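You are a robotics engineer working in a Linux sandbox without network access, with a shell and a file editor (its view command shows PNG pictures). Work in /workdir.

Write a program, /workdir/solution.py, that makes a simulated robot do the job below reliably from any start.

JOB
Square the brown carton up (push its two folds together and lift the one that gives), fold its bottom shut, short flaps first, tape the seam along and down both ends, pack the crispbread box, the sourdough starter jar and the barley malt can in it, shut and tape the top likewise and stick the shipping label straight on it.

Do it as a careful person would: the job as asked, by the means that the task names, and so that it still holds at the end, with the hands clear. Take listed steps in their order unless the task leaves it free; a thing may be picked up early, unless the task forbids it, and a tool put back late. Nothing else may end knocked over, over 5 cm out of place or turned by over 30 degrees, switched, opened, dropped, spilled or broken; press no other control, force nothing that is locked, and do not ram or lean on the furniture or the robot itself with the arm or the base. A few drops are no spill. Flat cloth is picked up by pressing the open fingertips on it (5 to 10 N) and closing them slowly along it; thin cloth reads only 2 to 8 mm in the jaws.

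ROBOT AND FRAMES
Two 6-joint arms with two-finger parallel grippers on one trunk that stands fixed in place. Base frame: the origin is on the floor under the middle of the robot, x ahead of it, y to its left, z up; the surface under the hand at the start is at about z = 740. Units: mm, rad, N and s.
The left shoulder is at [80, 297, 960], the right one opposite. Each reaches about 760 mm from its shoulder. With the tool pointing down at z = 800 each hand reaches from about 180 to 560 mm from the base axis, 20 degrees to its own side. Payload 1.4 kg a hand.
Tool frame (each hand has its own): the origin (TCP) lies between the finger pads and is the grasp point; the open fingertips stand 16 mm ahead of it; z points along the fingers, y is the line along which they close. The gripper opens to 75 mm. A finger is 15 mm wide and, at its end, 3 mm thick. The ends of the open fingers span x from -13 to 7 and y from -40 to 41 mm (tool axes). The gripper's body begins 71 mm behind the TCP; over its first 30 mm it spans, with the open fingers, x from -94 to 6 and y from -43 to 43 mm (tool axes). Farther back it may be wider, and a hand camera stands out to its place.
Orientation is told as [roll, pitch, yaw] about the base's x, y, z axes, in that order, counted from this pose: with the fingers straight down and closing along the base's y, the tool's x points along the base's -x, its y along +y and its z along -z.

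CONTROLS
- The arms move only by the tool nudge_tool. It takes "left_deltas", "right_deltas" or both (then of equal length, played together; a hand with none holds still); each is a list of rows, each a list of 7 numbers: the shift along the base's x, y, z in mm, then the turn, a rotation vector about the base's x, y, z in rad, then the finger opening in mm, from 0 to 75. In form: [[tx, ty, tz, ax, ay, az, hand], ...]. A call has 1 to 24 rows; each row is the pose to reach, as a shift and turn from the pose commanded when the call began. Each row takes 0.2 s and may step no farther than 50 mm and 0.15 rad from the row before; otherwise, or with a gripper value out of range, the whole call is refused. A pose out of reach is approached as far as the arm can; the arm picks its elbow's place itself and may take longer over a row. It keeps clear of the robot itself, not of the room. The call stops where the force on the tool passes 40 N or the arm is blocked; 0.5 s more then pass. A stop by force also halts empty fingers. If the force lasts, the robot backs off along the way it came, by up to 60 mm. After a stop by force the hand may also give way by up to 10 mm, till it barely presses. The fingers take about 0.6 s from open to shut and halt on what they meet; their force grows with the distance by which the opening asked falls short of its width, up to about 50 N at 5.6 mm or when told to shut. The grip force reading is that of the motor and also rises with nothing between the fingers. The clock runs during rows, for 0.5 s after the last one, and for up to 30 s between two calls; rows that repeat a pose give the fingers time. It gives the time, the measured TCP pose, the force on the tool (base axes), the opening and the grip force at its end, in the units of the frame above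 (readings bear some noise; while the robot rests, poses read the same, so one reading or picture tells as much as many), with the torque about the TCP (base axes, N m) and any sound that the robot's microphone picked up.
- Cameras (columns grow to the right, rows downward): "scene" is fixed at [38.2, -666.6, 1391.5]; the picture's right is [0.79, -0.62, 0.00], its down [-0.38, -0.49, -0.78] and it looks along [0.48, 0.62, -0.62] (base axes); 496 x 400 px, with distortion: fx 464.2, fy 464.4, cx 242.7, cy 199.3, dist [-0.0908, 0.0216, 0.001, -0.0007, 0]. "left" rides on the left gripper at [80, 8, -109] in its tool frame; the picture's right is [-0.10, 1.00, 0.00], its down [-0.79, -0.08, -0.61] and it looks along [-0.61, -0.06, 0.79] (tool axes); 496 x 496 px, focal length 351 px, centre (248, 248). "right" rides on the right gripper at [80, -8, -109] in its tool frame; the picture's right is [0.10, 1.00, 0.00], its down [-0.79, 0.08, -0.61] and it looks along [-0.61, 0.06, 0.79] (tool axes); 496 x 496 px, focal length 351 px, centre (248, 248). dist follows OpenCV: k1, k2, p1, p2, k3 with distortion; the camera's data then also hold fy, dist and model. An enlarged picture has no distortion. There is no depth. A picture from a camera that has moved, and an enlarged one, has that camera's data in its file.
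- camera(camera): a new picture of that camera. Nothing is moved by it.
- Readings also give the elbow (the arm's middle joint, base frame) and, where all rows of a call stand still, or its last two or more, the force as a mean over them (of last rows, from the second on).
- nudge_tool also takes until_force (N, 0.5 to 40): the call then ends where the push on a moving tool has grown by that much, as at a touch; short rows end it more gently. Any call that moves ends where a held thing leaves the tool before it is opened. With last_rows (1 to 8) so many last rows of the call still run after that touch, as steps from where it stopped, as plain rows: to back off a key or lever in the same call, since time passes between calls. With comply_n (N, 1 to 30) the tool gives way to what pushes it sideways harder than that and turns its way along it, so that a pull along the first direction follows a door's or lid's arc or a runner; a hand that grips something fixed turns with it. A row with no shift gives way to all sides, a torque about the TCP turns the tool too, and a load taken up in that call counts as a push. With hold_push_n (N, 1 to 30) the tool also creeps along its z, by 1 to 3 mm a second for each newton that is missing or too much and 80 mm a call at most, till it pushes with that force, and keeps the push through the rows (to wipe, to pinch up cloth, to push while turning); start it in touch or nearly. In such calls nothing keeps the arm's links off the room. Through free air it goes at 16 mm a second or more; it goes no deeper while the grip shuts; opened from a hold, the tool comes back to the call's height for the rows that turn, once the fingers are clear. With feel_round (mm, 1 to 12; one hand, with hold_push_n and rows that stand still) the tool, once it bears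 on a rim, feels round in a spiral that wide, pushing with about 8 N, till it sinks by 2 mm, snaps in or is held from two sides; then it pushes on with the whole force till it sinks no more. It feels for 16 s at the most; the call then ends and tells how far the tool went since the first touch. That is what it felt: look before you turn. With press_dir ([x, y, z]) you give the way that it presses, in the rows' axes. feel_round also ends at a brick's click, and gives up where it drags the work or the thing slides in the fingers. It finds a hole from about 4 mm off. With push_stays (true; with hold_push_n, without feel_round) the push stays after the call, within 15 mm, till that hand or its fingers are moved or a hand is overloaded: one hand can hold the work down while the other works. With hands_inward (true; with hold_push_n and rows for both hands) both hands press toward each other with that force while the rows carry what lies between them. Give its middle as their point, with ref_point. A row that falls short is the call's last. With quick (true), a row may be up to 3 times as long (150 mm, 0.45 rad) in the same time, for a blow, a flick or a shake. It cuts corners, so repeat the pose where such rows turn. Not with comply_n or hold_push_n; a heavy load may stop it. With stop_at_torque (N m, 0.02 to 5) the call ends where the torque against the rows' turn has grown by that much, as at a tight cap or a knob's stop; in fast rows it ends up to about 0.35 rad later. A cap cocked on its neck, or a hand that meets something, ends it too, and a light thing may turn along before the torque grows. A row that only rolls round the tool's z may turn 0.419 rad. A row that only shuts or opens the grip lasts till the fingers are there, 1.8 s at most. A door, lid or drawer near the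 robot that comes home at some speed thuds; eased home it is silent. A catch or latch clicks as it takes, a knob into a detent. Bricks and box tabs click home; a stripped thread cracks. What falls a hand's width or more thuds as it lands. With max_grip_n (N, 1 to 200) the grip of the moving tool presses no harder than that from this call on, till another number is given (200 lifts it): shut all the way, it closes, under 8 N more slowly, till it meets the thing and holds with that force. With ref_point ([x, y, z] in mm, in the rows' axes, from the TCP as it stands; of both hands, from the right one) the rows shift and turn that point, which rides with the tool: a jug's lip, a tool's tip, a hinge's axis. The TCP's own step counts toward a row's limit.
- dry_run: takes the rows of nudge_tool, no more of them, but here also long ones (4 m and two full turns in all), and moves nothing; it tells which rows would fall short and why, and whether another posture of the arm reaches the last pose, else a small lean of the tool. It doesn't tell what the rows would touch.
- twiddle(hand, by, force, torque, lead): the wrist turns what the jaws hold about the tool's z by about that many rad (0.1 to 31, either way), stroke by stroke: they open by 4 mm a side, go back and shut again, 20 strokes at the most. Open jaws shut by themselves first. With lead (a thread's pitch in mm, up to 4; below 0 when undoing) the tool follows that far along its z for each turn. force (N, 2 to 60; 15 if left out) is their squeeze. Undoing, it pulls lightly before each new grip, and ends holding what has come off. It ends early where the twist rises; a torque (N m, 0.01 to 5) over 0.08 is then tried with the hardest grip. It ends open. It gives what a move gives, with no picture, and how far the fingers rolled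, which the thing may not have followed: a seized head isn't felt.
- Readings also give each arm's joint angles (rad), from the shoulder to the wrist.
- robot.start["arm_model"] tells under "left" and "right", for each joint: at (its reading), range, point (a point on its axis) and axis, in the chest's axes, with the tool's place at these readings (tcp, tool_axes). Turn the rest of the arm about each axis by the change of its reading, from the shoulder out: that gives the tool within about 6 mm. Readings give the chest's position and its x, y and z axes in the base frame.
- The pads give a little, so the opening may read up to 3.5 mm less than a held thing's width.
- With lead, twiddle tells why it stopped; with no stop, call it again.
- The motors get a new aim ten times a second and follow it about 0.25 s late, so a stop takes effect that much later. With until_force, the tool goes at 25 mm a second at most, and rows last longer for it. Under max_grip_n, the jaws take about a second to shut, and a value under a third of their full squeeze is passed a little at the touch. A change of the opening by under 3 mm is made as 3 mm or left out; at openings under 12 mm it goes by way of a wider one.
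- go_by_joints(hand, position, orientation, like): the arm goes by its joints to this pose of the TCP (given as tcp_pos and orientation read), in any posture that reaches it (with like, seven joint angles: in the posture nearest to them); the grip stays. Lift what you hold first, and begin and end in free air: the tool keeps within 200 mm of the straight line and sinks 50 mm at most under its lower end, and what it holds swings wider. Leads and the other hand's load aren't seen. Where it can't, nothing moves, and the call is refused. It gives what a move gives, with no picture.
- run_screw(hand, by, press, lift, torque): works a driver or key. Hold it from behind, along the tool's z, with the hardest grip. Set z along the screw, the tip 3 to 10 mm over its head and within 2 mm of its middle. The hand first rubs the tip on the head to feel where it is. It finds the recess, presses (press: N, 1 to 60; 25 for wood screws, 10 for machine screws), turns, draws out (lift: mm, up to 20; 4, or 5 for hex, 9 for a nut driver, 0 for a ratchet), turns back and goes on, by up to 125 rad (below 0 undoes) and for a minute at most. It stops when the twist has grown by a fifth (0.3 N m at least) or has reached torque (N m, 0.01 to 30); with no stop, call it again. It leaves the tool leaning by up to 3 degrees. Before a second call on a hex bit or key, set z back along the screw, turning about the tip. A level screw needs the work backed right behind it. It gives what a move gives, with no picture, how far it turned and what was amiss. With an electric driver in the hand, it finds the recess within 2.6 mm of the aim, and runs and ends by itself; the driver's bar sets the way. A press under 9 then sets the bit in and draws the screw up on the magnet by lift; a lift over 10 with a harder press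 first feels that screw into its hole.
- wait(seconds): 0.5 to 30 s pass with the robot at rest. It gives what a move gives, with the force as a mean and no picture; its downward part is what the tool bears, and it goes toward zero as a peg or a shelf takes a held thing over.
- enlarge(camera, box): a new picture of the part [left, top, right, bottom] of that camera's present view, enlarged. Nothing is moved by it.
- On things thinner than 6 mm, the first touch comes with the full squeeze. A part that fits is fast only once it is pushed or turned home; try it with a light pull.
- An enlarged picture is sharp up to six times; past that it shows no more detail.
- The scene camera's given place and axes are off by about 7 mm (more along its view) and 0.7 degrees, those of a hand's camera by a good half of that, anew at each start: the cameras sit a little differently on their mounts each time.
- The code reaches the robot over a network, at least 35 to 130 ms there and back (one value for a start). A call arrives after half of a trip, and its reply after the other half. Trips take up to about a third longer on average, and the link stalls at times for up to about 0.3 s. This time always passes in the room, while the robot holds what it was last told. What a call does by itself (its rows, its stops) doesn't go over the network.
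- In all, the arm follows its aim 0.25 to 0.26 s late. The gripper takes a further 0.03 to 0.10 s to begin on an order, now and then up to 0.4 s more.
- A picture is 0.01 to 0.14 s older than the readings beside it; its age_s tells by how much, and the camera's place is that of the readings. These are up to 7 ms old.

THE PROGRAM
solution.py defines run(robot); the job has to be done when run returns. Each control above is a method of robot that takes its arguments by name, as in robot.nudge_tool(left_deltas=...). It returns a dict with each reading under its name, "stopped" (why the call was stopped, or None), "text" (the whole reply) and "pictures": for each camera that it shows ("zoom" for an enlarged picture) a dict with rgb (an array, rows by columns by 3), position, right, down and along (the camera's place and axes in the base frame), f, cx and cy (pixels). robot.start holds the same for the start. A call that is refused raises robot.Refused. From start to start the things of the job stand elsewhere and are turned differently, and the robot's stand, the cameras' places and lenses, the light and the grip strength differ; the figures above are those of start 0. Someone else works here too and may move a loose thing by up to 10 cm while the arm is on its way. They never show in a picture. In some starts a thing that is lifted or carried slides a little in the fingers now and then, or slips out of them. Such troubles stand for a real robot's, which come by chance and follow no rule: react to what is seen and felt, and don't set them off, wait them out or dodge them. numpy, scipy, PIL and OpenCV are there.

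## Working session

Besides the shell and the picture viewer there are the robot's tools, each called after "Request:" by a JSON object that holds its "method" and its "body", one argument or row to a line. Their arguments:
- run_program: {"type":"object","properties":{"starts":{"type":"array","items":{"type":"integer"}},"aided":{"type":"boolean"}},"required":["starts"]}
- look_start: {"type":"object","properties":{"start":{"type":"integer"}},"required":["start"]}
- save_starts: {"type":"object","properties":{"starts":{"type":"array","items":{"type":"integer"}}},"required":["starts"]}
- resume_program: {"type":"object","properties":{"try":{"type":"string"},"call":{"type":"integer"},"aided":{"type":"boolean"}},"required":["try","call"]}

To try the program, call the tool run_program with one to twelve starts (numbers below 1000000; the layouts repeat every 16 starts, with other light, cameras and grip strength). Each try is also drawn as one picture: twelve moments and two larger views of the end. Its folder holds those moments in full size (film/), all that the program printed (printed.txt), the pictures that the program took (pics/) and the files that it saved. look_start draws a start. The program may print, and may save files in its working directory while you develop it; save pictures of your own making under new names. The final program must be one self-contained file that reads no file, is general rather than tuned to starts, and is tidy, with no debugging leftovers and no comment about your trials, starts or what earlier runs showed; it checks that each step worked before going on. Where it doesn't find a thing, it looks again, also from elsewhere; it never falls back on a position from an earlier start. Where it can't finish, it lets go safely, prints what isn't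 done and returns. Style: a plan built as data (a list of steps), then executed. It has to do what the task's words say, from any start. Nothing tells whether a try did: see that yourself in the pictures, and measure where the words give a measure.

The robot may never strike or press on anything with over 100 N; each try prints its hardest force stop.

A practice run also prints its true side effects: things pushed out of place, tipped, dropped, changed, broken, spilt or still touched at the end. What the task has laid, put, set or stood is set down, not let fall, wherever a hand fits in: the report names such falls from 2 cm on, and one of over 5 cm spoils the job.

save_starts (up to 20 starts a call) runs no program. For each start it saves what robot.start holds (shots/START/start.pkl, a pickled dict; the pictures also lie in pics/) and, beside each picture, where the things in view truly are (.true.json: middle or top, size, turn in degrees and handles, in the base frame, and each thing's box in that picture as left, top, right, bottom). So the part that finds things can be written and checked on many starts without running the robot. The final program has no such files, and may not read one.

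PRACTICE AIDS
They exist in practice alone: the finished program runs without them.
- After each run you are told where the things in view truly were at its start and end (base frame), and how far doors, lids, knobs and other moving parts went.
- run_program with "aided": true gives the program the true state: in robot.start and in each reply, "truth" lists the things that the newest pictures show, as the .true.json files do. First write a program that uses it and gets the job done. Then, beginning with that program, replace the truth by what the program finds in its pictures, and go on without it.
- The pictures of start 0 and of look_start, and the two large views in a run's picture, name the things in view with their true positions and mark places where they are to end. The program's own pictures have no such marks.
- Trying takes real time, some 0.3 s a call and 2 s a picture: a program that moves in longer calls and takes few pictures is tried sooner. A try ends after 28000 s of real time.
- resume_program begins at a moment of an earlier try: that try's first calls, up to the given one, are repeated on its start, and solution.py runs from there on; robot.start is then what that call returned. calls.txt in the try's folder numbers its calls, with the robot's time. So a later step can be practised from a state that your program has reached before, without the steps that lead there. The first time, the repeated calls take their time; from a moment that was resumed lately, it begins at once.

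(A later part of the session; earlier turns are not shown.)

```bash
cd /workdir; cat src/10_geometry.py src/20_arms.py
```

```text
"""Square a carton up, tape its bottom, pack it, tape its top and label it."""
import itertools
import math
import re

import cv2
import numpy as np
from scipy.spatial.transform import Rotation

# ---------------------------------------------------------------- geometry (mm; degrees unless said otherwise)

X, Y, Z = np.eye(3)
DOWN = np.diag([-1.0, 1.0, -1.0])
HANDS = ('left', 'right')
SIDE = {'left': 1.0, 'right': -1.0}
OTHER = {'left': 'right', 'right': 'left'}
TABLE = 740.0
CORNERS = np.array(list(itertools.product((-1.0, 1.0), repeat=3)))


def vec(*values):
    return np.array(values, float)


def norm(v):
    return float(np.linalg.norm(v))


def unit(v):
    return np.asarray(v, float) / norm(v)


def sin(angle):
    return math.sin(math.radians(angle))


def cos(angle):
    return math.cos(math.radians(angle))


def wrap(angle, period=360.0):
    return (angle + period / 2) % period - period / 2


def heading(angle):
    return vec(cos(angle), sin(angle), 0.0)


def bearing(v):
    return math.degrees(math.atan2(v[1], v[0]))


def level(p, z):
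    return vec(p[0], p[1], z)


def skew(v):
    return np.array([[0.0, -v[2], v[1]], [v[2], 0.0, -v[0]], [-v[1], v[0], 0.0]])


def spin(axis, radians):
    """Rotation matrices about a unit axis, for one angle or an array of them."""
    k = skew(axis)
    radians = np.asarray(radians, float)[..., None, None]
    return np.eye(3) + np.sin(radians) * k + (1 - np.cos(radians)) * (k @ k)


def turn(axis, angle):
    return spin(axis, math.radians(angle))


def rotvec(matrix):
    return Rotation.from_matrix(matrix).as_rotvec()


def from_rotvec(v):
    return spin(unit(v), norm(v)) if norm(v) > 1e-12 else np.eye(3)


class Pose:
    """A place p and axes R (as columns) in some frame."""

    def __init__(self, p=(0, 0, 0), R=None):
        self.p = np.array(p, float)
        self.R = np.eye(3) if R is None else np.array(R, float)

    def __mul__(self, other):
        return Pose(self.p + self.R @ other.p, self.R @ other.R)

    def __call__(self, points):
        return np.asarray(points, float) @ self.R.T + self.p

    @property
    def yaw(self):
        return bearing(self.R[:, 0])

    def inv(self):
        return Pose(-self.R.T @ self.p, self.R.T)

    def shifted(self, shift):
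        return Pose(self.p + shift, self.R)

    def turned(self, axis, angle, about=None):
        q = turn(axis, angle)
        about = self.p if about is None else about
        return Pose(about + q @ (self.p - about), q @ self.R)

    def toward(self, other, share):
        return Pose(self.p + share * (other.p - self.p), from_rotvec(share * rotvec(other.R @ self.R.T)) @ self.R)

    def gap_to(self, other):
        """Distance in mm and turn in rad."""
        return norm(other.p - self.p), norm(rotvec(other.R @ self.R.T))


def lying(x, y, z, yaw):
    return Pose((x, y, z), turn(Z, yaw))


def box_corners(low, high):
    return (vec(*low) + high) / 2 + CORNERS * (vec(*high) - low) / 2


def drum_corners(centre, radius, low, high):
    rim = [vec(*centre, 0) + radius * heading(a) for a in range(0, 360, 15)]
    return np.array([p + z * Z for z in (low, high) for p in rim])


# ---------------------------------------------------------------- the arms' build (joint angles in rad)

JOINT_RANGE = np.array([[-2.583, 3.019], [-1.536, 2.059], [0.035, 3.054],
                        [-1.536, 1.536], [0.035, 3.107], [-2.059, 2.059]])
UPPER_ARM, FOREARM, WRIST, HAND = vec(0, 0, 264), vec(245, 0, 60), vec(0, 0, -74), vec(44, 0, 166.3)
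TIP = vec(-3, 0, 16)


def arm_chain(hand, q):
    """Joint places, joint axes, and the tool's place and axes, for one set of joint angles or an array of them."""
    s = SIDE[hand]
    plane = spin(Z, -s * q[..., 0])
    upper = plane @ spin(Y, q[..., 1])
    fore = upper @ spin(Y, q[..., 2] - math.pi / 2)
    link = fore @ spin(Y, q[..., 3] - math.pi / 2)
    swung = link @ spin(X, s * (q[..., 4] - math.pi / 2))
    tool = swung @ spin(Z, s * q[..., 5]) @ DOWN
    base = vec(60, 300 * s, 960) + 0 * plane[..., 0]
    shoulder = base + 20 * plane[..., 0]
    elbow = shoulder + upper @ UPPER_ARM
    wrist = elbow + fore @ FOREARM
    centre = wrist + link @ WRIST
    places = np.stack([base, shoulder, elbow, wrist, centre, centre], -2)
    axes = np.stack([-s * plane[..., 2]] + 3 * [plane[..., 1]] + [s * link[..., 0], s * swung[..., 2]], -2)
    return places, axes, centre + tool @ HAND, tool


def tool_at(hand, q):
    return Pose(*arm_chain(hand, q)[2:])


def jacobian(hand, q, point=None):
    """How a point that rides on the tool shifts (mm) and turns with each joint."""
    places, axes, tcp, _ = arm_chain(hand, q)
    return np.vstack([np.cross(axes, (tcp if point is None else point) - places).T, axes.T])


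def joint_torques(hand, q, force, at):
    """Torques (N m) with which the joints give a force at a point of the tool."""
    return jacobian(hand, q, tool_at(hand, q)(at))[:3].T @ force / 1000


def own_weight(hand, q):
    """Torques (N m) with which the joints bear the arm."""
    places, axes, tcp, tool = arm_chain(hand, q)
    masses = ((1.47, (places[1] + places[2]) / 2, 2), (0.98, (places[2] + places[3]) / 2, 3), (0.47, places[3], 3),
              (0.40, places[4], 4), (0.87, tcp + tool @ vec(-39, 0, -101), 6))
    return sum(9.81e-3 * mass * np.cross(axes, place - places)[:, 2] * (np.arange(6) < joints)
               for mass, place, joints in masses)


def joints_for(hand, pose):
    """Joint angles (elbow up) for a tool pose, and the least room to a joint's end (below 0: out of reach)."""
    s = SIDE[hand]
    centre = pose.p - pose.R @ HAND - vec(60, 300 * s, 960)
    swing = math.atan2(centre[1], centre[0])
    local = spin(Z, -swing) @ pose.R
    sideways = math.asin(np.clip(local[1, 2], -1, 1))
    pitch = math.atan2(-local[0, 2], -local[2, 2])
    rest = (spin(Y, pitch) @ spin(X, sideways)).T @ local @ DOWN
    out = math.hypot(centre[0], centre[1]) - 20 - WRIST[2] * math.sin(pitch)
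    up = centre[2] - WRIST[2] * math.cos(pitch)
    upper, fore = norm(UPPER_ARM), norm(FOREARM)
    cosine = (out ** 2 + up ** 2 - upper ** 2 - fore ** 2) / (2 * upper * fore)
    bend = math.acos(np.clip(cosine, -1, 1))
    shoulder = math.atan2(out, up) - math.atan2(fore * math.sin(bend), upper + fore * math.cos(bend))
    elbow = bend + math.atan2(FOREARM[2], FOREARM[0])
    q = vec(-s * swing, shoulder, elbow, wrap(pitch + math.pi - shoulder - elbow, 2 * math.pi),
            math.pi / 2 + s * sideways, s * math.atan2(rest[1, 0], rest[0, 0]))
    room = min(np.min(q - JOINT_RANGE[:, 0]), np.min(JOINT_RANGE[:, 1] - q), bend - 0.15)
    return q, (room if cosine < 1 else 0.85 - cosine)


def down(yaw=0.0, lean=0.0, side=0.0):
    """Tool axes: the fingers swing from straight down by `lean` toward the heading `yaw` and by `side` to its left."""
    return turn(Z, yaw) @ turn(Y, -lean) @ turn(X, side) @ DOWN


def tool_axes(along, back):
    """Tool axes with z along the fingers and x (the camera's side) as near to `back` as can be."""
    z = unit(along)
    x = unit(back - z * np.dot(back, z))
    return np.column_stack([x, np.cross(z, x), z])


def placed(point, R, local=TIP):
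    """The tool pose with axes R that puts a point of the tool, by default the fingertips, at a place."""
    return Pose(point - R @ local, R)


def hand_balls(hand, gap):
    """Balls (x, y, z, radius in tool axes) that cover the fingers, the gripper and its camera."""
    s = SIDE[hand]
    finger = ((-3, 12, 5, 2), (-8, -5, 10, 3), (-14, -25, 15, 6), (-10, -50, 16, 10), (-42, -52, 18, 10),
              (-68, -62, 12, 8))
    balls = [(x, k * min(gap / 2 + out, 47 - r), z, r) for k in (1, -1) for x, z, r, out in finger]
    balls += [(x, y, -87, 19) for x in (-77, -44, -11) for y in (-26, 0, 26)]
    balls += [(-44, 0, z, 33) for z in (-120, -145, -166)]
    return np.array(balls + [(85, 8 * s, -120, 19), (55, 6 * s, -130, 9), (25, 3 * s, -138, 9)], float)


def arm_balls(hand, q, on_tool):
    """Middles and radii of balls that cover the arm and what rides on its tool."""
    places, axes, tcp, tool = arm_chain(hand, q)
    middles = [tcp[..., None, :] + on_tool[:, :3] @ np.swapaxes(tool, -1, -2)]
    radii = [on_tool[:, 3]]
    for first, shares, radius in ((1, np.linspace(0.3, 1, 5), 48), (2, np.linspace(0.14, 1, 7), 42), (3, vec(0.5), 40)):
        start, end = places[..., first, None, :], places[..., first + 1, None, :]
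        middles.append(start + shares[:, None] * (end - start))
        radii.append(np.full(len(shares), radius))
    middles.append(places[..., 4, None, :] + SIDE[hand] * vec(40, 68)[:, None] * axes[..., 4, None, :])
    return np.concatenate(middles, -2), np.concatenate(radii + [vec(33, 33)])


# ---------------------------------------------------------------- moving the arms

STIFFNESS = vec(80, 80, 80, 10, 10, 10)
FRICTION = vec(5.5, 18.5, 17, 29, 22, 22) / 1000
FLEX = vec(0, 2, 2, 5, 5, 0) / 1000
NO_FORCE = np.zeros(3)
# Unknown errors: per hand six joint zeros and the camera's mount (shift, turn); then the scene camera's mount.
ERROR_SLOT = {'left': slice(0, 12), 'right': slice(12, 24), 'scene': slice(24, 30)}
ERROR_SIZE = np.r_[2 * [0.03, 0.05, 0.05, 0.07, 0.05, 0.05, 3, 3, 3, 0.006, 0.006, 0.006], 6, 6, 6, 0.01, 0.01, 0.01]


class Trouble(Exception):
    """A step has not worked."""


class Way:
    """A pose that a hand passes, with its finger gap there and the force that it gives at the tool point `at`."""

    def __init__(self, pose, gap=None, force=NO_FORCE, at=TIP, pace=35.0, rest=0):
        self.pose, self.gap, self.force, self.at, self.pace, self.rest = pose, gap, force, at, pace, rest


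class Load:
    """What a hand carries: its weight, its middle of mass and balls that cover it, in tool axes."""

    def __init__(self, weight=0.0, middle=NO_FORCE, balls=()):
        self.weight, self.middle, self.balls = weight, middle, np.reshape(balls, (-1, 4))


class Arms:
    """Moves both hands to true poses, allowing for the joints' errors, friction and give."""

    def __init__(self, robot):
        self.robot = robot
        self.reply = robot.start
        self.errors = np.zeros(len(ERROR_SIZE))
        self.doubt = np.diag(ERROR_SIZE ** 2)
        self.load = {hand: Load() for hand in HANDS}
        self.gap = {hand: float(np.clip(self.reply[hand + '_finger_gap'], 0, 75)) for hand in HANDS}
        self.sent, self.goal, self.drag = {}, {}, {}
        self.adrift = set()
        self.heard = ''
        for hand in HANDS:
            self.take_stock(hand)

    def take_stock(self, hand):
        """The hand is commanded to where it is."""
        self.sent[hand] = self.reading(hand)
        self.drag[hand] = np.zeros(6)
        self.goal[hand] = Way(self.sent[hand])
        self.goal[hand] = Way(self.pose(hand))

    def call(self, control, **arguments):
        reply = getattr(self.robot, control)(**arguments)
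        if 'left_tcp_pos' in reply:
            self.reply = reply
        if control not in ('camera', 'enlarge'):
            self.heard += ' '.join(re.findall(r'heard: (.*)', reply['text'])) + ' '
        return reply

    def reading(self, hand):
        angles = Rotation.from_euler('xyz', self.reply[hand + '_orientation'])
        return Pose(self.reply[hand + '_tcp_pos'], angles.as_matrix() @ DOWN)

    def opening(self, hand):
        return self.reply[hand + '_finger_gap']

    def force(self, hand):
        return np.array(self.reply[hand + '_wrist_force'], float)

    def effort(self, hand, q, way):
        """Joint torques for the load and the push."""
        load = self.load[hand]
        return joint_torques(hand, q, load.weight * Z, load.middle) + joint_torques(hand, q, way.force, way.at)

    def bent_joints(self, hand):
        """The joint angles as read, with the links' bend but without the zeros' errors."""
        q = joints_for(hand, self.reading(hand))[0]
        return q - FLEX * (own_weight(hand, q) + self.effort(hand, q, self.goal[hand]))

    def joints(self, hand):
        return self.bent_joints(hand) + self.errors[ERROR_SLOT[hand]][:6]

    def pose(self, hand):
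        return tool_at(hand, self.joints(hand))

    def tip(self, hand):
        return self.pose(hand)(TIP)

    def aim(self, hand):
        return self.goal[hand].pose

    def on_tool(self, hand):
        return np.vstack([hand_balls(hand, max(self.gap[hand], self.opening(hand))), self.load[hand].balls])

    def command_for(self, hand, q, way, drag):
        effort = self.effort(hand, q, way)
        q = (q - self.errors[ERROR_SLOT[hand]][:6] + FLEX * (own_weight(hand, q) + effort)
             + effort / STIFFNESS + drag * FRICTION)
        return np.clip(q, JOINT_RANGE[:, 0] + 0.01, JOINT_RANGE[:, 1] - 0.01)

    def spread(self, stages):
        """Cuts stages (each a dict of hand: Way) into short steps."""
        last, gaps, steps = dict(self.goal), dict(self.gap), []
        for stage in stages:
            count = 1
            for hand, way in stage.items():
                shift, angle = last[hand].pose.gap_to(way.pose)
                count = max(count, math.ceil(max(shift / way.pace, angle / min(0.13, 0.04 + way.pace / 400)) - 0.01))
                gaps[hand] = gaps[hand] if way.gap is None else way.gap
            for i in range(count + max(way.rest for way in stage.values())):
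                share = min(1.0, (i + 1) / count)
                steps.append({hand: Way(last[hand].pose.toward(way.pose, share), gaps[hand],
                                        last[hand].force + share * (way.force - last[hand].force), way.at)
                              for hand, way in stage.items()})
            last.update(stage)
        return steps

    def rows_for(self, steps):
        """For each row and each hand that it moves: the pose to command, the Way and the joints' drag."""
        sent, drag, rows = dict(self.sent), dict(self.drag), []
        joints = {hand: joints_for(hand, self.aim(hand))[0] for hand in HANDS}
        for number, step in enumerate(steps):
            wanted, count = {}, 1
            for hand, way in step.items():
                q, room = joints_for(hand, way.pose)
                if room < -0.2:
                    raise Trouble(f'the {hand} hand cannot reach {way.pose.p.round()}')
                drag[hand] = np.clip(drag[hand] + (q - joints[hand]) / 0.002, -1, 1)
                joints[hand] = q
                wanted[hand] = tool_at(hand, self.command_for(hand, q, way, drag[hand]))
                shift, angle = sent[hand].gap_to(wanted[hand])
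                count = max(count, math.ceil(max(shift / 49, angle / 0.147)))
            rows += [(number, {hand: (sent[hand].toward(wanted[hand], (i + 1) / count), step[hand], drag[hand])
                               for hand in step}) for i in range(count)]
            sent.update(wanted)
        return rows

    def run(self, *stages, letting_go=False, **options):
        """Takes the hands through the stages. With letting_go it goes on when something leaves the fingers."""
        steps = self.spread(stages)
        while steps:
            rows = self.rows_for(steps)
            while len(rows) > 24:
                rows = [row for row in rows if row[0] < rows[24][0]] or rows[:24]
            deltas, ends = {}, {}
            for hand in HANDS:
                if any(hand in row for _, row in rows):
                    entry, lines = (self.sent[hand], Way(self.aim(hand), self.gap[hand]), self.drag[hand]), []
                    for _, row in rows:
                        entry = row.get(hand, entry)
                        lines.append([*map(float, entry[0].p - self.sent[hand].p),
                                      *map(float, rotvec(entry[0].R @ self.sent[hand].R.T)), float(entry[1].gap)])
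                    deltas[hand + '_deltas'], ends[hand] = lines, entry
            reply = self.call('nudge_tool', **deltas, **options)
            self.adrift.update(hand for hand in ends if f'{hand} hand out of reach' in reply['text'])
            if not reply['stopped']:
                for hand, (sent, way, drag) in ends.items():
                    self.sent[hand], self.goal[hand], self.drag[hand], self.gap[hand] = sent, way, drag, way.gap
                steps = steps[rows[-1][0] + 1:]
                continue
            reached = min(len(rows), int((re.findall(r'row (\d+)', reply['stopped']) or [1])[0]))
            for hand in ends:
                self.gap[hand] = deltas[hand + '_deltas'][reached - 1][6]
                self.take_stock(hand)
            if not (letting_go and 'left the tool' in reply['stopped']):
                self.adrift.update(ends)
                raise Trouble(reply['stopped'].split(';')[0])
            steps = steps[rows[reached - 1][0] + 1:]

    def grip(self, hand, gap, **options):
        way = self.goal[hand]
        self.run({hand: Way(way.pose, gap, way.force, way.at, rest=2)}, letting_go=True, **options)

    def regain(self):
        """In free air: makes sure again of the commanded pose after rows that fell short."""
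        for hand in sorted(self.adrift):
            self.take_stock(hand)
            pose = self.sent[hand]
            try:
                self.call('go_by_joints', hand=hand, position=list(map(float, pose.p)),
                          orientation=list(map(float, Rotation.from_matrix(pose.R @ DOWN).as_euler('xyz'))),
                          like=list(map(float, self.reply[hand + '_joint angles'])))
            except self.robot.Refused:
                continue
            self.adrift.discard(hand)


# ---------------------------------------------------------------- free ways through the room

BODY = (Pose((30, 0, 800)), vec(100, 370, 105)), (Pose((60, 300, 950)), vec(55, 55, 60)), \
    (Pose((60, -300, 950)), vec(55, 55, 60))
HOME = {hand: Pose((235, 325 * SIDE[hand], 965), down(-12 * SIDE[hand], 3)) for hand in HANDS}


def block(pose, low, high):
    """A box as its middle's pose and its half sizes."""
    return pose * Pose((vec(*low) + high) / 2), (vec(*high) - low) / 2


def off_block(middles, radii, pose, half):
    out = np.abs(pose.inv()(middles)) - half
    return (np.linalg.norm(np.maximum(out, 0), axis=-1) + np.minimum(out.max(-1), 0) - radii).min(-1)


def off_balls(middles, radii, others, other_radii):
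    apart = np.linalg.norm(middles[..., :, None, :] - others[..., None, :, :], axis=-1)
    return (apart - radii[:, None] - other_radii).min((-1, -2))


def joint_line(stations):
    """Joint angles in small steps through the stations."""
    line = [stations[0]]
    for start, end in zip(stations, stations[1:]):
        count = max(1, math.ceil(np.max(np.abs(end - start) / vec(0.07, 0.07, 0.07, 0.1, 0.1, 0.12))))
        line += [start + (end - start) * (i + 1) / count for i in range(count)]
    return np.array(line)


class Router:
    """Finds ways for the hands that keep clear of the blocks, the robot's body and each other."""

    MARGIN = 22.0
    ARM_MARGIN = 18.0

    def __init__(self, arms, blocks):
        self.arms, self.blocks = arms, blocks

    def clearance(self, hand, q, other=None):
        """Free distance (mm) at joint angles q; `other` are the other arm's."""
        on_tool = self.arms.on_tool(hand)
        middles, radii = arm_balls(hand, q, on_tool)
        n = len(on_tool)
        free = [off_block(middles, radii, *b) for b in self.blocks]
        free += [off_block(middles[..., :n, :], radii[:n], *b) for b in BODY]
        free.append(off_balls(middles[..., :n, :], radii[:n], middles[..., n:n + 7, :], radii[n:n + 7]))
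        if other is not None:
            others = arm_balls(OTHER[hand], other, self.arms.on_tool(OTHER[hand]))
            free.append(off_balls(middles, radii, *others) - self.ARM_MARGIN)
        return np.min(free, 0)

    def shortfall(self, hand, line, other):
        """By how much a line comes nearer to things than the margin, or than its own ends do."""
        free = self.clearance(hand, line, other)
        tips = arm_chain(hand, line)[2]
        wanted = np.full(len(line), self.MARGIN)
        for end in (0, -1):
            wanted = np.minimum(wanted, free[end] - 2 + 0.2 * np.linalg.norm(tips - tips[end], axis=1))
        return float(np.max(wanted - free))

    def line(self, hand, start, end, other=None):
        def raised(q, height):
            pose = tool_at(hand, q)
            for shift in (height * Z, height * Z - 0.3 * height * pose.R[:, 2], -height * pose.R[:, 2]):
                lifted, room = joints_for(hand, pose.shifted(shift))
                if room > 0.03:
                    return lifted
            return np.clip(q - vec(0, height / 400, 0, 0, 0, 0), *JOINT_RANGE.T)

        firsts = [[]] + [[raised(start, height)] for height in (50, 110, 180)]
        lasts = [[]] + [[raised(end, height)] for height in (50, 110, 180)]
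        dice = np.random.default_rng(0)
        middles = [[], [joints_for(hand, HOME[hand])[0]]]
        middles += [[np.clip((start + end) / 2 - vec(0, 0.2, 0, 0, 0, 0) + dice.normal(0, 0.35, 6),
                             JOINT_RANGE[:, 0] + 0.1, JOINT_RANGE[:, 1] - 0.1)] for _ in range(25)]
        lines = sorted((joint_line([start] + a + b + c + [end]) for a in firsts for b in middles for c in lasts),
                       key=len)
        best = None
        for line in lines:
            short = self.shortfall(hand, line, other)
            if best is None or short < best[0]:
                best = short, line
            if short <= 0:
                break
        return best

    def stages(self, targets, pace):
        """Stages that bring the hands to their target poses: together if that is safe, else in turn."""
        starts = {hand: joints_for(hand, self.arms.aim(hand))[0] for hand in HANDS}
        ends = {hand: joints_for(hand, pose)[0] for hand, pose in targets.items()}
        for hand, pose in targets.items():
            if joints_for(hand, pose)[1] < -0.1:
                raise Trouble(f'the {hand} hand cannot reach {pose.p.round()}')
        plans = []
        if len(targets) == 2:
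            lines = {hand: self.line(hand, starts[hand], ends[hand])[1] for hand in HANDS}
            shares = np.linspace(0, 1, max(len(line) for line in lines.values()))
            lines = {hand: np.column_stack([np.interp(shares, np.linspace(0, 1, len(line)), q) for q in line.T])
                     for hand, line in lines.items()}
            plans.append((max(self.shortfall(hand, lines[hand], lines[OTHER[hand]]) for hand in HANDS),
                          [{hand: lines[hand][i] for hand in HANDS} for i in range(1, len(shares))]))
        for order in itertools.permutations(targets):
            if not plans or min(short for short, _ in plans) > 0:
                now, worst, plan = dict(starts), -math.inf, []
                for hand in order:
                    short, line = self.line(hand, starts[hand], ends[hand], now[OTHER[hand]])
                    now[hand], worst, plan = ends[hand], max(worst, short), plan + [{hand: q} for q in line[1:]]
                plans.append((worst, plan))
        short, plan = min(plans, key=lambda p: p[0])
        if short > self.MARGIN:
            raise Trouble('there is no free way for the hands')
        return [{hand: Way(tool_at(hand, q), pace=pace) for hand, q in step.items()} for step in plan]
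```

```bash
cd /workdir; cat src/30_vision.py src/40_things.py; cat dev/tail.py dev/exp.py dev/dev.py dev/build dev/mock
```

```text
# ---------------------------------------------------------------- pictures

def ramp(values, none, full):
    return np.clip((values - none) / (full - none), 0, 1)


def sample(image, uv, outside=0.0):
    """Values of a picture at places (..., 2)."""
    flat = (uv.reshape(-1, 2) - 0.5).astype(np.float32)
    flat = np.pad(flat, ((0, -len(flat) % 256), (0, 0))).reshape(-1, 256, 2)
    values = cv2.remap(image, flat, None, cv2.INTER_LINEAR, borderValue=outside)
    return values.reshape(-1, *image.shape[2:])[:uv.size // 2].reshape(uv.shape[:-1] + image.shape[2:])


class View:
    """A picture, with the state of the arms when it was taken."""

    def __init__(self, arms, camera, picture, whites):
        self.camera = camera
        self.rgb = cv2.GaussianBlur(np.asarray(picture['rgb'], np.float32), (0, 0), 0.7) + 4
        self.size = vec(*self.rgb.shape[1::-1])
        self.focal, self.centre = picture['f'], vec(picture['cx'], picture['cy'])
        left, _, right = np.linalg.svd(np.column_stack([picture[k] for k in ('right', 'down', 'along')]))
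        self.told = Pose(picture['position'], left @ right)
        self.joints = {hand: arms.bent_joints(hand) for hand in HANDS}
        self.on_tool = {hand: arms.on_tool(hand) for hand in HANDS}
        self.shake = np.zeros(6) + 1e-6
        if camera in HANDS:
            self.told = arms.reading(camera).inv() * self.told
            self.shake = vec(1, 1, 1, 0.003, 0.003, 0.003) * (1 + norm(arms.goal[camera].force) / 3)
        self.whites, self.maps = whites, {}
        self.add_white(self.eye(arms.errors))

    def add_white(self, eye):
        """The table's colour, where enough of it shows, goes to this camera's list."""
        spots = np.array([(x, y, TABLE) for x in range(330, 640, 8) for y in range(-420, 420, 8)])
        colours = sample(self.rgb, self.pixels(eye, spots)[0], math.nan)
        colours = colours[np.isfinite(colours[:, 0]) & (colours[:, 1] > 70)]
        if len(colours) > 150:
            blue = colours[:, 2]
            white = np.median(colours[(blue >= np.percentile(blue, 65)) & (blue <= np.percentile(blue, 90))], 0)
            if white[0] < 1.55 * white[2]:
                self.whites.setdefault(self.camera, []).append(white)

    def eye(self, errors):
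        """The camera's true pose."""
        own = errors[ERROR_SLOT[self.camera]]
        if self.camera == 'scene':
            return Pose(self.told.p + own[:3], from_rotvec(own[3:]) @ self.told.R)
        mounted = Pose(self.told.p + own[6:9], from_rotvec(own[9:]) @ self.told.R)
        return tool_at(self.camera, self.joints[self.camera] + own[:6]) * mounted

    def eye_by_errors(self, errors):
        """How the camera shifts and turns with each unknown error."""
        change = np.zeros((6, len(errors)))
        if self.camera == 'scene':
            change[:, ERROR_SLOT['scene']] = np.eye(6)
        else:
            q = self.joints[self.camera] + errors[ERROR_SLOT[self.camera]][:6]
            change[:, ERROR_SLOT[self.camera]] = np.hstack(
                [jacobian(self.camera, q, self.eye(errors).p), np.kron(np.eye(2), tool_at(self.camera, q).R)])
        return change

    def pixels(self, eye, points):
        seen = eye.inv()(points)
        return self.centre + self.focal * seen[..., :2] / np.maximum(seen[..., 2:], 1.0), seen[..., 2]

    def colour(self, kind):
        """For each pixel, how much it looks like that kind of surface (0 to 1)."""
        if not self.maps:
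            white = np.median(self.whites.get(self.camera, [vec(205, 192, 174)]), 0)
            red, green, blue = np.moveaxis(np.log(self.rgb / white).astype(np.float32), 2, 0)
            u, v, light = red - green, green - blue, np.exp(green)
            warm, off = (0.48 * u + 0.875 * v) / 0.33, np.abs(0.875 * u - 0.48 * v)
            plain = ramp(np.hypot(u, v), 0.24, 0.14)
            self.maps = {
                'card': ramp(warm, 0.15, 0.9) * ramp(off, 0.25, 0.15) * ramp(light, 0.08, 0.16),
                'orange': ramp(warm, 0.7, 1.9) * ramp(off, 0.4, 0.25),
                'red': ramp(u - 0.5 * v, 0.12, 0.65),
                'green': ramp(-u, 0.06, 0.33) * ramp(v, -0.08, 0.0),
                'blue': ramp(-v - 0.3 * u, 0.12, 0.4),
                'dark': plain * ramp(light, 0.45, 0.36),
                'pale': ramp(light, 0.35, 0.75) * ramp(np.hypot(u, v), 0.26, 0.12),
                'light': light}
        return self.maps[kind]

    def hidden(self, eye, errors, depth):
        """1 where the robot may stand in front of something at that depth."""
        mask = np.zeros(self.rgb.shape[:2], np.uint8)
        for hand in HANDS:
            if hand != self.camera:
                q = self.joints[hand] + errors[ERROR_SLOT[hand]][:6]
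                balls = self.on_tool[hand][:len(hand_balls(hand, 0))]
                middles, radii = arm_balls(hand, q, balls)
                for uv, far, radius in list(zip(*self.pixels(eye, middles), radii))[len(balls):]:
                    if radius < far < depth + 100:
                        cv2.circle(mask, tuple(int(k) for k in uv), int(self.focal * (radius + 5) / far), 1, -1)
        dark = cv2.morphologyEx((self.colour('dark') > 0.5).astype(np.uint8), cv2.MORPH_OPEN, np.ones((5, 5)))
        return np.maximum(mask, cv2.dilate(dark, np.ones((5, 5)))).astype(np.float32)


class Outline:
    """Spots along the outline of convex parts in a view: each lies on the edge between two corners."""

    def __init__(self, view, eye, parts, spacing):
        corners = np.vstack([corners for _, corners in parts])
        uv, depth = view.pixels(eye, corners)
        cover = np.zeros(view.rgb.shape[:2], np.float32)
        spots, first = [np.zeros((0, 6))], 0
        for number, (_, own) in enumerate(parts):
            index, first = np.arange(first, first + len(own)), first + len(own)
            if depth[index].min() < 20:
                continue
            ring = index[cv2.convexHull(uv[index].astype(np.float32), returnPoints=False)[:, 0]]
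            cv2.fillConvexPoly(cover, np.round(16 * (uv[ring] - 0.5)).astype(np.int32), 1.0, shift=4)
            sides = uv[np.roll(ring, -1)] - uv[ring]
            lengths = np.linalg.norm(sides, axis=1) + 1e-9
            along = np.arange(spacing / 2, lengths.sum(), spacing)
            side = np.searchsorted(np.cumsum(lengths), along)
            share = 1 - (np.cumsum(lengths)[side] - along) / lengths[side]
            outward = sides[side, ::-1] * (1, -1) / lengths[side, None]
            spots.append(np.column_stack([ring[side], np.roll(ring, -1)[side], share, outward, 0 * side + number]))
        spots = np.vstack(spots)
        start, end, share = spots[:, 0].astype(int), spots[:, 1].astype(int), spots[:, 2]
        self.uv = uv[start] + share[:, None] * (uv[end] - uv[start])
        keep = np.maximum(*(sample(cover, self.uv + k * spots[:, 3:5]) for k in (2.0, 4.0))) < 0.3 \
            if len(spots) else np.zeros(0, bool)
        share = share * depth[start] / (share * depth[start] + (1 - share) * depth[end])
        self.start, self.end, self.share, self.uv = start[keep], end[keep], share[keep, None], self.uv[keep]
        self.outward = spots[keep, 3:5]
        self.kinds = np.array([kind for kind, _ in parts])[spots[keep, 5].astype(int)]
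        self.depth = float(np.mean(depth))

    def points(self, corners):
        return corners[self.start] + self.share * (corners[self.end] - corners[self.start])

    def measure(self, view, hidden, reach):
        """Where the colour ends along each spot's normal: the pixel, whether it was found, whether it could be."""
        width = max(6, int(reach))
        offsets = np.arange(-2 * math.ceil(reach) - width, 2 * math.ceil(reach) + width + 1) / 2
        places = self.uv[:, None] + offsets[:, None] * self.outward[:, None]
        profile = np.zeros(places.shape[:2])
        for kind in set(self.kinds):
            profile[self.kinds == kind] = sample(view.colour(kind), places[self.kinds == kind])
        sums = [np.cumsum(values, 1) for values in (profile, sample(hidden, places, 1.0))]
        inner, outer = sums[0][:, width:-width] - sums[0][:, :-2 * width], sums[0][:, 2 * width:] - sums[0][:, width:-width]
        blind = sums[1][:, 2 * width:] - sums[1][:, :-2 * width] > 0.5
        middles = offsets[width:-width] + 0.25
        step = (inner - outer) / width
        best = np.argmax(np.where(blind, -1, step) - 0.15 * np.abs(middles) / reach, 1)
        rows, at = np.arange(len(best)), np.clip(best, 1, len(middles) - 2)
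        before, here, after = (step[rows, at + k] for k in (-1, 0, 1))
        found = (here > 0.4) & ~blind[rows, at] & (at == best)
        fine = np.clip(0.25 * (after - before) / np.maximum(2 * here - before - after, 1e-3), -0.5, 0.5)
        return self.uv + (middles[at] + fine)[:, None] * self.outward, found, ~blind[:, len(middles) // 2] | found


class Eyes:
    """Finds things by their outlines, and learns the arms' and cameras' errors while it does."""

    def __init__(self, arms):
        self.arms = arms
        self.scene = {k: v for k, v in arms.robot.start['pictures']['scene'].items() if k != 'rgb'}
        self.frame = arms.robot.start['pictures']['scene']['rgb'].shape[1::-1]
        self.whites = {}

    def hand_view(self, hand):
        return View(self.arms, hand, self.arms.call('camera', camera=hand)['pictures'][hand], self.whites)

    def scene_view(self, point, width):
        """The scene camera's view of a patch that wide round a point."""
        seen = [np.dot(point - vec(*self.scene['position']), self.scene[k]) for k in ('right', 'down', 'along')]
        size = np.minimum(self.scene['f'] * width / seen[2], self.frame)
        middle = vec(self.scene['cx'], self.scene['cy']) + self.scene['f'] * vec(*seen[:2]) / seen[2]
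        corner = np.clip(middle - size / 2, 0, self.frame - size)
        reply = self.arms.call('enlarge', camera='scene', box=[int(k) for k in (*corner, *(corner + size))])
        return View(self.arms, 'scene', reply['pictures']['zoom'], self.whites)

    def search(self, thing, views, spans, turns, step):
        """The thing shifted over the table and turned to where its outline fits best."""
        shifts = np.array([(x, y, 0.0) for x in np.arange(-spans[0], spans[0] + 1, step)
                           for y in np.arange(-spans[1], spans[1] + 1, step)])
        scores = np.zeros((len(turns), len(shifts)))
        for view in views:
            eye, soft = view.eye(self.arms.errors), {}
            depth = float(view.pixels(eye, thing.pose.p)[1])
            if depth < 60:
                continue
            width = max(2.0, 0.8 * step * view.focal / depth)
            shown = 1 - view.hidden(eye, self.arms.errors, depth)
            for row, angle in zip(scores, turns):
                parts = thing.moved(thing.pose.turned(Z, angle)).parts()
                outline = Outline(view, eye, parts, max(width, thing.girth / 70 * view.focal / depth))
                uv = view.pixels(eye, shifts[:, None] + outline.points(np.vstack([c for _, c in parts])))[0]
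                for kind in set(outline.kinds):
                    if kind not in soft:
                        soft[kind] = cv2.GaussianBlur((view.colour(kind) - 0.5) * shown, (0, 0), width / 2)
                    own = outline.kinds == kind
                    inner, outer = (sample(soft[kind], uv[:, own] + k * width * outline.outward[own]) for k in (-1, 1))
                    row += np.minimum(inner, -outer).clip(-0.15, None).sum(1) / len(own)
        angle, shift = np.unravel_index(np.argmax(scores), scores.shape)
        return thing.moved(thing.pose.turned(Z, turns[angle]).shifted(shifts[shift]))

    def fit(self, thing, views, reaches=(12, 8, 5, 3, 2), learn=True):
        """The thing as it fits the views best, or None where too little of its outline is borne out."""
        own, known = len(thing.spread), len(self.arms.errors)
        x = np.zeros(own + known + 6 * len(views))
        prior = np.diag(np.concatenate([thing.spread, np.ones(known)] + [view.shake for view in views]) ** -2.0)
        prior[own:own + known, own:own + known] = np.linalg.inv(self.arms.doubt)
        hidden = {}

        def corners_at(values):
            return np.vstack([corners for _, corners in thing.varied(values).parts()])

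        for reach in reaches:
            errors, corners = self.arms.errors + x[own:own + known], corners_at(x[:own])
            parts = thing.varied(x[:own]).parts()
            by_own = np.stack([(corners_at(x[:own] + 0.01 * e) - corners) / 0.01 for e in np.eye(own)], -1)
            sights, could = [], 0
            for number, view in enumerate(views):
                slot = slice(own + known + 6 * number, own + known + 6 * number + 6)
                eye = view.eye(errors)
                eye = Pose(eye.p + x[slot][:3], from_rotvec(x[slot][3:]) @ eye.R)
                outline = Outline(view, eye, parts, 5.0)
                if not len(outline.uv) or outline.depth < 60:
                    continue
                if number not in hidden:
                    hidden[number] = view.hidden(eye, errors, outline.depth)
                scale = view.focal / outline.depth
                pixels, found, visible = outline.measure(view, hidden[number], max(2.0, reach * scale))
                points = outline.points(corners)
                uv, depth = view.pixels(eye, points)
                slant = np.sum((uv - view.centre) * outline.outward, 1) / view.focal
                pull = np.column_stack([outline.outward, -slant]) @ eye.R.T * (view.focal / depth[:, None])
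                by_eye = np.hstack([-pull, np.cross(pull, points - eye.p)])
                rows = np.zeros((len(uv), len(x)))
                moves = by_own[outline.start] + outline.share[..., None] * (by_own[outline.end] - by_own[outline.start])
                rows[:, :own] = np.einsum('nk,nkp->np', pull, moves)
                rows[:, own:own + known], rows[:, slot] = by_eye @ view.eye_by_errors(errors), by_eye
                noise = max(0.7, 0.6 * scale, reach * scale / 4)
                sights.append(np.column_stack([rows, np.sum((pixels - uv) * outline.outward, 1)])[found] / noise)
                could += visible.sum()
            sights = np.vstack(sights + [np.zeros((0, len(x) + 1))])
            rows, misses, change = sights[:, :-1], sights[:, -1], np.zeros(len(x))
            for softness in (9, 4, 2, 1.5, 1.5):
                weights = 0.15 / (1 + (misses - rows @ change) ** 2 / softness)
                knowledge = prior + rows.T @ (weights[:, None] * rows)
                change = np.linalg.solve(knowledge, rows.T @ (weights * misses) - prior @ x)
            x += change
        borne_out = np.sum(np.abs(misses - rows @ change) < 2.5)
        doubt = np.linalg.inv(knowledge)
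        fitted = thing.varied(x[:own])
        fitted.match, fitted.doubt = borne_out / max(could, 1), np.sqrt(np.diag(doubt)[:own])
        if borne_out < 20 or fitted.match < thing.least_match:
            return None
        if learn:
            self.arms.errors = self.arms.errors + x[own:own + known]
            self.arms.doubt = doubt[own:own + known, own:own + known] + np.diag((0.01 * ERROR_SIZE) ** 2)
        return fitted


# ---------------------------------------------------------------- the things

class Thing:
    """A rigid thing on the table: coloured convex parts and the box that bounds it, in its own axes."""

    least_match = 0.45

    def __init__(self, name, shapes, low, high, weight=0.0, round_one=False):
        self.name, self.shapes, self.low, self.high, self.weight = name, shapes, vec(*low), vec(*high), weight
        self.round_one = round_one
        self.girth = 2 * float(np.sum(self.high[:2] - self.low[:2]))
        self.spread = vec(30, 30, 0.01 if round_one else 15)
        self.pose = Pose((0, 0, TABLE - self.low[2]))

    def moved(self, pose):
        twin = object.__new__(type(self))
        twin.__dict__.update(self.__dict__, pose=pose)
        return twin

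    def varied(self, values):
        return self.moved(self.pose.turned(Z, values[2]).shifted(vec(values[0], values[1], 0)))

    def parts(self):
        return [(kind, self.pose(corners)) for kind, corners in self.shapes]

    def block(self):
        return block(self.pose, self.low, self.high)


JAR = Thing('sourdough starter jar', [('green', drum_corners((0, 0), 27, 24, 36))],
            (-27, -27, -36), (27, 27, 36), 1.5, True)
CAN = Thing('barley malt can', [('red', drum_corners((0, 0), 26, -33, 33))], (-26, -26, -35), (26, 26, 35), 1.5, True)
CRISPBREAD = Thing('crispbread box', [('blue', box_corners((-55, -24, -33), (55, 24, 33)))],
                   (-55, -24, -33), (55, 24, 33), 1.0)
GOODS = (CRISPBREAD, JAR, CAN)

# The tape gun's axes: x toward its nose, y toward its blade, z up as it lies.
HANDLE_Y, ROLLER = -18.3, vec(140, -47, 0)
GUN = Thing('tape gun', [('red', box_corners((-153, HANDLE_Y - 10, -16), (-27, HANDLE_Y + 10, 16))),
                         ('orange', drum_corners((36, 10), 52.5, -24, 24))], (-153, -62, -29), (153, 63, 29), 4.4)

LONG, WIDE, CARD, FLAP = 220.0, 150.0, 3.5, 75.0
LONG_WALL, SHORT_WALL = 50.6, 47.0
BOTTOM, TOP = 0, 1


class Carton(Thing):
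    """Axes: x along the long walls, y from the bottom to the top. Walls 0 and 2 are long, 1 and 3 short.

    `fold` is the angle between the walls, `flaps[end, wall]` how far each flap is folded in.
    """

    def __init__(self):
        self.name, self.girth = 'carton', 1100.0
        self.pose, self.fold, self.flaps = Pose(), 2.0, np.zeros((2, 4))
        self.loose, self.spread = [], vec(30, 30, 10, 0.01)

    def posed(self, pose=None, fold=None):
        """The carton so placed, resting on the table."""
        twin = self.moved(self.pose if pose is None else pose)
        twin.fold, twin.flaps = self.fold if fold is None else fold, self.flaps.copy()
        twin.pose = twin.pose.shifted((TABLE - twin.pose(twin.slabs())[..., 2].min()) * Z)
        return twin

    def doubting(self, fold=0.01, flaps=(), by=15.0):
        """The carton with its fold and these flaps to be measured too."""
        twin = self.moved(self.pose)
        twin.loose, twin.spread = list(flaps), vec(30, 30, 10, fold, *[by] * len(flaps))
        return twin

    def varied(self, values):
        twin = self.posed(super().varied(values).pose, self.fold + values[3])
        for flap, change in zip(self.loose, values[4:]):
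            twin.flaps[flap] += change
        return twin

    def creases(self):
        slope = WIDE / 2 * vec(cos(self.fold), 0, sin(self.fold))
        return np.array([a * LONG / 2 * X + b * slope for a, b in ((-1, -1), (1, -1), (1, 1), (-1, 1))])

    def slabs(self):
        """Corners of the four walls, each followed by its bottom flap and its top flap."""
        creases, slabs, shares = self.creases(), [], (CORNERS + 1) / 2
        for wall in range(4):
            start, span = creases[wall], creases[(wall + 1) % 4] - creases[wall]
            along, half = unit(span), SHORT_WALL if wall % 2 else LONG_WALL
            out = vec(along[2], 0, -along[0])
            slabs.append(start - half * Y + shares @ [span, 2 * half * Y, CARD * out])
            for end, up in ((BOTTOM, -Y), (TOP, Y)):
                c, s = cos(self.flaps[end, wall]), sin(self.flaps[end, wall])
                slabs.append(start + 3 * along + half * up
                             + shares @ [span - 6 * along, FLAP * (c * up - s * out), CARD * (c * out + s * up)])
        return np.array(slabs)

    def parts(self):
        return [('card', corners) for corners in self.pose(self.slabs())]

    def block(self):
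        corners = self.slabs().reshape(-1, 3)
        return block(self.pose, corners.min(0), corners.max(0))


# ================================================================ DEV ONLY
import pickle, sys, time, glob, os, traceback
np.set_printoptions(precision=1, suppress=True, linewidth=170)
sys.modules.setdefault(__name__, sys.modules.get(__name__) or type(sys)(__name__))
class Dev:
    n = 0; truth = {}; seen = set(); log = []; t0 = time.time(); arms = None
def f1(v): return '[' + ' '.join('%.1f' % x for x in np.ravel(v)) + ']'
def note(r):
    Dev.seen = set()
    for t in r.get('truth') or []:
        k = t['name'].replace('brown carton ', ''); Dev.truth[k] = t; Dev.seen.add(k)
_call = Arms.call
def call(self, control, **kw):
    Dev.arms = self
    r = _call(self, control, **kw); Dev.n += 1; note(r)
    for l in r['text'].split('\n'):
        if control not in ('camera', 'enlarge') and l.strip() and not l.startswith(('clock', 'left_', 'right_', 'chest', 'right joints allow', 'left joints allow', 'truth', 'stops so')): print(f'  [{Dev.n}] >>', l[:170])
    return r
Arms.call = call
_rows = Arms.rows_for
def rows_for(self, steps):
    for h in HANDS:
        rooms = [joints_for(h, s[h].pose) for s in steps if h in s]
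        if rooms and min(r for _, r in rooms) < 0.0: q, r = min(rooms, key=lambda a: a[1]); print(f'  !! {h} room {r:.2f} q', ' '.join('%.2f' % x for x in q))
    return _rows(self, steps)
Arms.rows_for = rows_for
class Pick(pickle.Pickler):
    def reducer_override(self, o):
        return NotImplemented
    def persistent_id(self, o):
        if isinstance(o, type) and o.__name__ in globals() and globals()[o.__name__] is o and o.__module__ == __name__: return o.__name__
        if Dev.arms is not None and o is Dev.arms.robot: return 'ROBOT'
class Unpick(pickle.Unpickler):
    def persistent_load(self, k): return Dev.robot if k == 'ROBOT' else globals()[k]
def dump(o, path):
    with open(path, 'wb') as f: Pick(f).dump(o)
def undump(path):
    return Unpick(open(path, 'rb')).load()
def view_state(self):
    d = dict(self.__dict__); d['maps'] = {}; d['rgb'] = np.round(self.rgb - 4).clip(0, 255).astype(np.uint8); return d
def view_set(self, d):
    self.__dict__.update(d); self.rgb = self.rgb.astype(np.float32) + 4
View.__getstate__ = view_state; View.__setstate__ = view_set
def show(tag='', hands=HANDS):
    a = Dev.arms
    for h in hands:
        m = a.pose(h); g = a.aim(h)
        print(f"[{Dev.n}] {tag} {h[0]} tip={f1(m(TIP))} e={f1(m.p - g.p)} eR={f1(np.degrees(rotvec(m.R @ g.R.T)))} F={f1(a.force(h))} gap={a.opening(h)}")
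def true_carton():
    t = Dev.truth; k = [k for k in ('back wall', 'left wall', 'right wall') if k in Dev.seen]
    if not k: return None
    ey = -unit(t[k[0]]['axis']); ex = None
    for f, sg in (('back bottom flap', 1), ('front bottom flap', -1), ('back top flap', -1), ('front top flap', 1)):
        if f in Dev.seen: ex = sg * unit(t[f]['axis'])
    if ex is None: return None
    ex = unit(ex - ey * (ex @ ey)); R = np.column_stack([ex, ey, np.cross(ex, ey)])
    a = t[k[0]]['now'] if k[0] != 'back wall' else 180 - t[k[0]]['now']
    off = {'back wall': vec(75 * cos(a), 0, 75 * sin(a) + 1.75), 'left wall': vec(-110 - 1.75 * sin(a), 0, 1.75 * cos(a)), 'right wall': vec(110 + 1.75 * sin(a), 0, -1.75 * cos(a))}[k[0]]
    return Pose(vec(*t[k[0]]['centre']) - R @ off, R), a
def box(tag=''):
    t = Dev.truth; T = true_carton()
    s = ' '.join(f"{''.join(w[0] for w in k.split())}={t[k]['now']:.0f}{'' if k in Dev.seen else '?'}" for k in sorted(t) if 'now' in t[k] and 'flap' in k and abs(t[k]['now']) > 3)
    print(f"[{Dev.n}] {tag} true", (f"{f1(T[0].p)} ex{(T[0].R[:,0]*100).round().astype(int)} ey{(T[0].R[:,1]*100).round().astype(int)} yaw {T[0].yaw:.1f} fold {T[1]:.0f}" if T else '-'), s)
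def true_of(name):
    for k, t in Dev.truth.items():
        if name in k and 'goal' not in k and 'centre' in t: return f"{t['centre']} y{t.get('yaw')} t{t.get('tilt')}{'' if k in Dev.seen else '(old)'}"
def draw(thing, views, errors):
    out = []
    for v in views:
        im = np.ascontiguousarray((v.rgb - 4).clip(0, 255).astype(np.uint8)); e = v.eye(errors)
        for th in (thing if isinstance(thing, list) else [thing]):
            o = Outline(v, e, th.parts(), 4.0)
            for p in o.uv:
                if 0 <= p[0] < im.shape[1] and 0 <= p[1] < im.shape[0]: cv2.circle(im, (int(p[0]), int(p[1])), 1, (0, 255, 0), -1)
        s = 496 / max(im.shape[:2]); im = cv2.resize(im, None, fx=s, fy=s); c = np.zeros((496, 496, 3), np.uint8); c[:im.shape[0], :im.shape[1]] = im[:496, :496]; out.append(c)
    return out
def sheet(ims, path='/workdir/tmp/a.png', cols=4, scale=1.0):
    cols = min(cols, len(ims)); ims = ims + [0 * ims[0]] * (-len(ims) % cols)
    W = np.vstack([np.hstack(ims[i:i + cols]) for i in range(0, len(ims), cols)])
    cv2.imwrite(path, cv2.resize(W, None, fx=scale, fy=scale, interpolation=cv2.INTER_AREA)[:, :, ::-1])
def begin(robot):
    sys.stdout = open('log.txt', 'w', buffering=1); Dev.robot = robot; Dev.t0 = time.time(); note(robot.start)
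def run(robot):
    begin(robot); arms = Arms(robot); Dev.arms = arms; eyes = Eyes(arms)
    blocks = [block(Pose(), (150, -900, 0), (1200, 900, 830)), block(Pose(), (0, 450, 0), (1200, 900, 2000)), block(Pose(), (0, -900, 0), (1200, -450, 920)), block(Pose(), (620, -900, 0), (1200, 900, 1200))]
    R = Router(arms, blocks); V = []
    def go(**t):
        st = R.stages(t, 45.0); arms.run(*st, {h: Way(p, 75, rest=1) for h, p in t.items()}); show(); V.extend(eyes.hand_view(h) for h in t)
    go(**{h: Pose((330, 290 * SIDE[h], 1035), down(-3 * SIDE[h], 20)) for h in HANDS})
    go(**HOME); V.append(eyes.scene_view(vec(480, 0, 740), 1100))
    for x, y, z, yaw, lean, side in ((400, 150, 1020, -25, 16, 0), (430, 140, 900, -85, 5, 0), (440, 170, 930, 20, 5, -40), (330, 110, 880, -35, 35, 0), (470, 150, 900, -110, -5, 25)):
        go(**{h: Pose((x, y * SIDE[h], z), down(yaw * SIDE[h], lean, side * SIDE[h])) for h in HANDS})
    go(**HOME)
    for k in ('crispbread box', 'sourdough starter jar', 'barley malt can', 'red tape gun', 'shipping label'):
        if k in Dev.truth: V.append(eyes.scene_view(vec(*Dev.truth[k]['centre']), 330 if 'gun' in k else 200))
    dump((arms, eyes, V, Dev.truth), 'views.pkl'); print('real', time.time() - Dev.t0)
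"""offline: exec(open('dev/dev.py').read()) loads the current sources + tail"""
import glob as _g
__name__='sol'
for _f in sorted(_g.glob('/workdir/src/*.py'))+['/workdir/dev/tail.py']: exec(compile(open(_f).read(),_f,'exec'))
Dev.robot=None
#!/usr/bin/env python3
"""build [final] : src/*.py (+ dev/tail.py + dev/exp.py) -> solution.py"""
import glob, sys
s=''.join(open(f).read() for f in sorted(glob.glob('/workdir/src/*.py')))
if 'final' not in sys.argv: s+=open('/workdir/dev/tail.py').read()+open('/workdir/dev/exp.py').read()
open('/workdir/solution.py','w').write(s); compile(s,'solution.py','exec'); print(s.count('\n'),'lines')
#!/usr/bin/env python3
"""dry-run solution.py against an ideal robot (no vision)"""
import sys, os, pickle, re, json, glob, numpy as np
from scipy.spatial.transform import Rotation
G={'__name__':'sol'}; exec(compile(open('/workdir/solution.py').read(),'/workdir/solution.py','exec'),G); globals().update({k:v for k,v in G.items() if not k.startswith('__')})
start=pickle.load(open("/workdir/shots/4/start.pkl",'rb'))
class Robot:
    class Refused(Exception): pass
    def __init__(s):
        s.start=start; s.r=dict(start); s.t=0; s.pics=0; s.mock=True; s.sync(start)
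    def sync(s,r): s.r.update({k:v for k,v in r.items() if k.startswith(('left','right'))}); s.c={h:Pose(r[h+'_tcp_pos'],Rotation.from_euler('xyz',r[h+'_orientation']).as_matrix()@DOWN) for h in SIDE}; s.s={h:np.zeros(6) for h in SIDE}
    def out(s,**k):
        for h in SIDE:
            P=tool_at(h,joints_for(h,s.c[h])[0]-s.s[h]*FRICTION)
            s.r[h+'_tcp_pos']=list(P.p); s.r[h+'_orientation']=list(Rotation.from_matrix(P.R@DOWN).as_euler('xyz')); s.r[h+'_joint angles']=list(np.insert(joints_for(h,P)[0],2,0))
        return {**s.r,'stopped':None,'text':'','pictures':{**start['pictures'],'zoom':start['pictures']['scene']}}
    def nudge_tool(s,**k):
        for h in SIDE:
            rows=k.get(h+'_deltas')
            if rows:
                assert len(rows)<=24; c=s.c[h]; prev=c; s.pics+=1
                for r in rows:
                    P=Pose(c.p+r[:3],from_rotvec(r[3:6])@c.R); d=prev.gap_to(P); assert d[0]<=50 and d[1]<=0.15 and 0<=r[6]<=75,(d,r)
                    s.s[h]=np.clip(s.s[h]+(joints_for(h,P)[0]-joints_for(h,prev)[0])/FRICTION,-1,1); prev=P
                s.c[h]=P; s.r[h+'_finger_gap']=r[6]; n=len(rows)
        s.t+=0.2*n+0.6; return s.out()
    def enlarge(s,**k): s.pics+=1; return s.out()
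    camera=enlarge
    def __getattr__(s,n): return lambda **k:s.out()
os.makedirs('/workdir/tmp/mock',exist_ok=True); os.chdir('/workdir/tmp/mock'); so=sys.stdout; r=Robot()
try: G['run'](r)
finally:
    sys.stdout=so; print('mock: calls',G['Dev'].n,'pictures',r.pics,'sim s',round(r.t)); print(''.join(l for l in open('log.txt') if '!!' in l or '-v' in sys.argv),end='')
```

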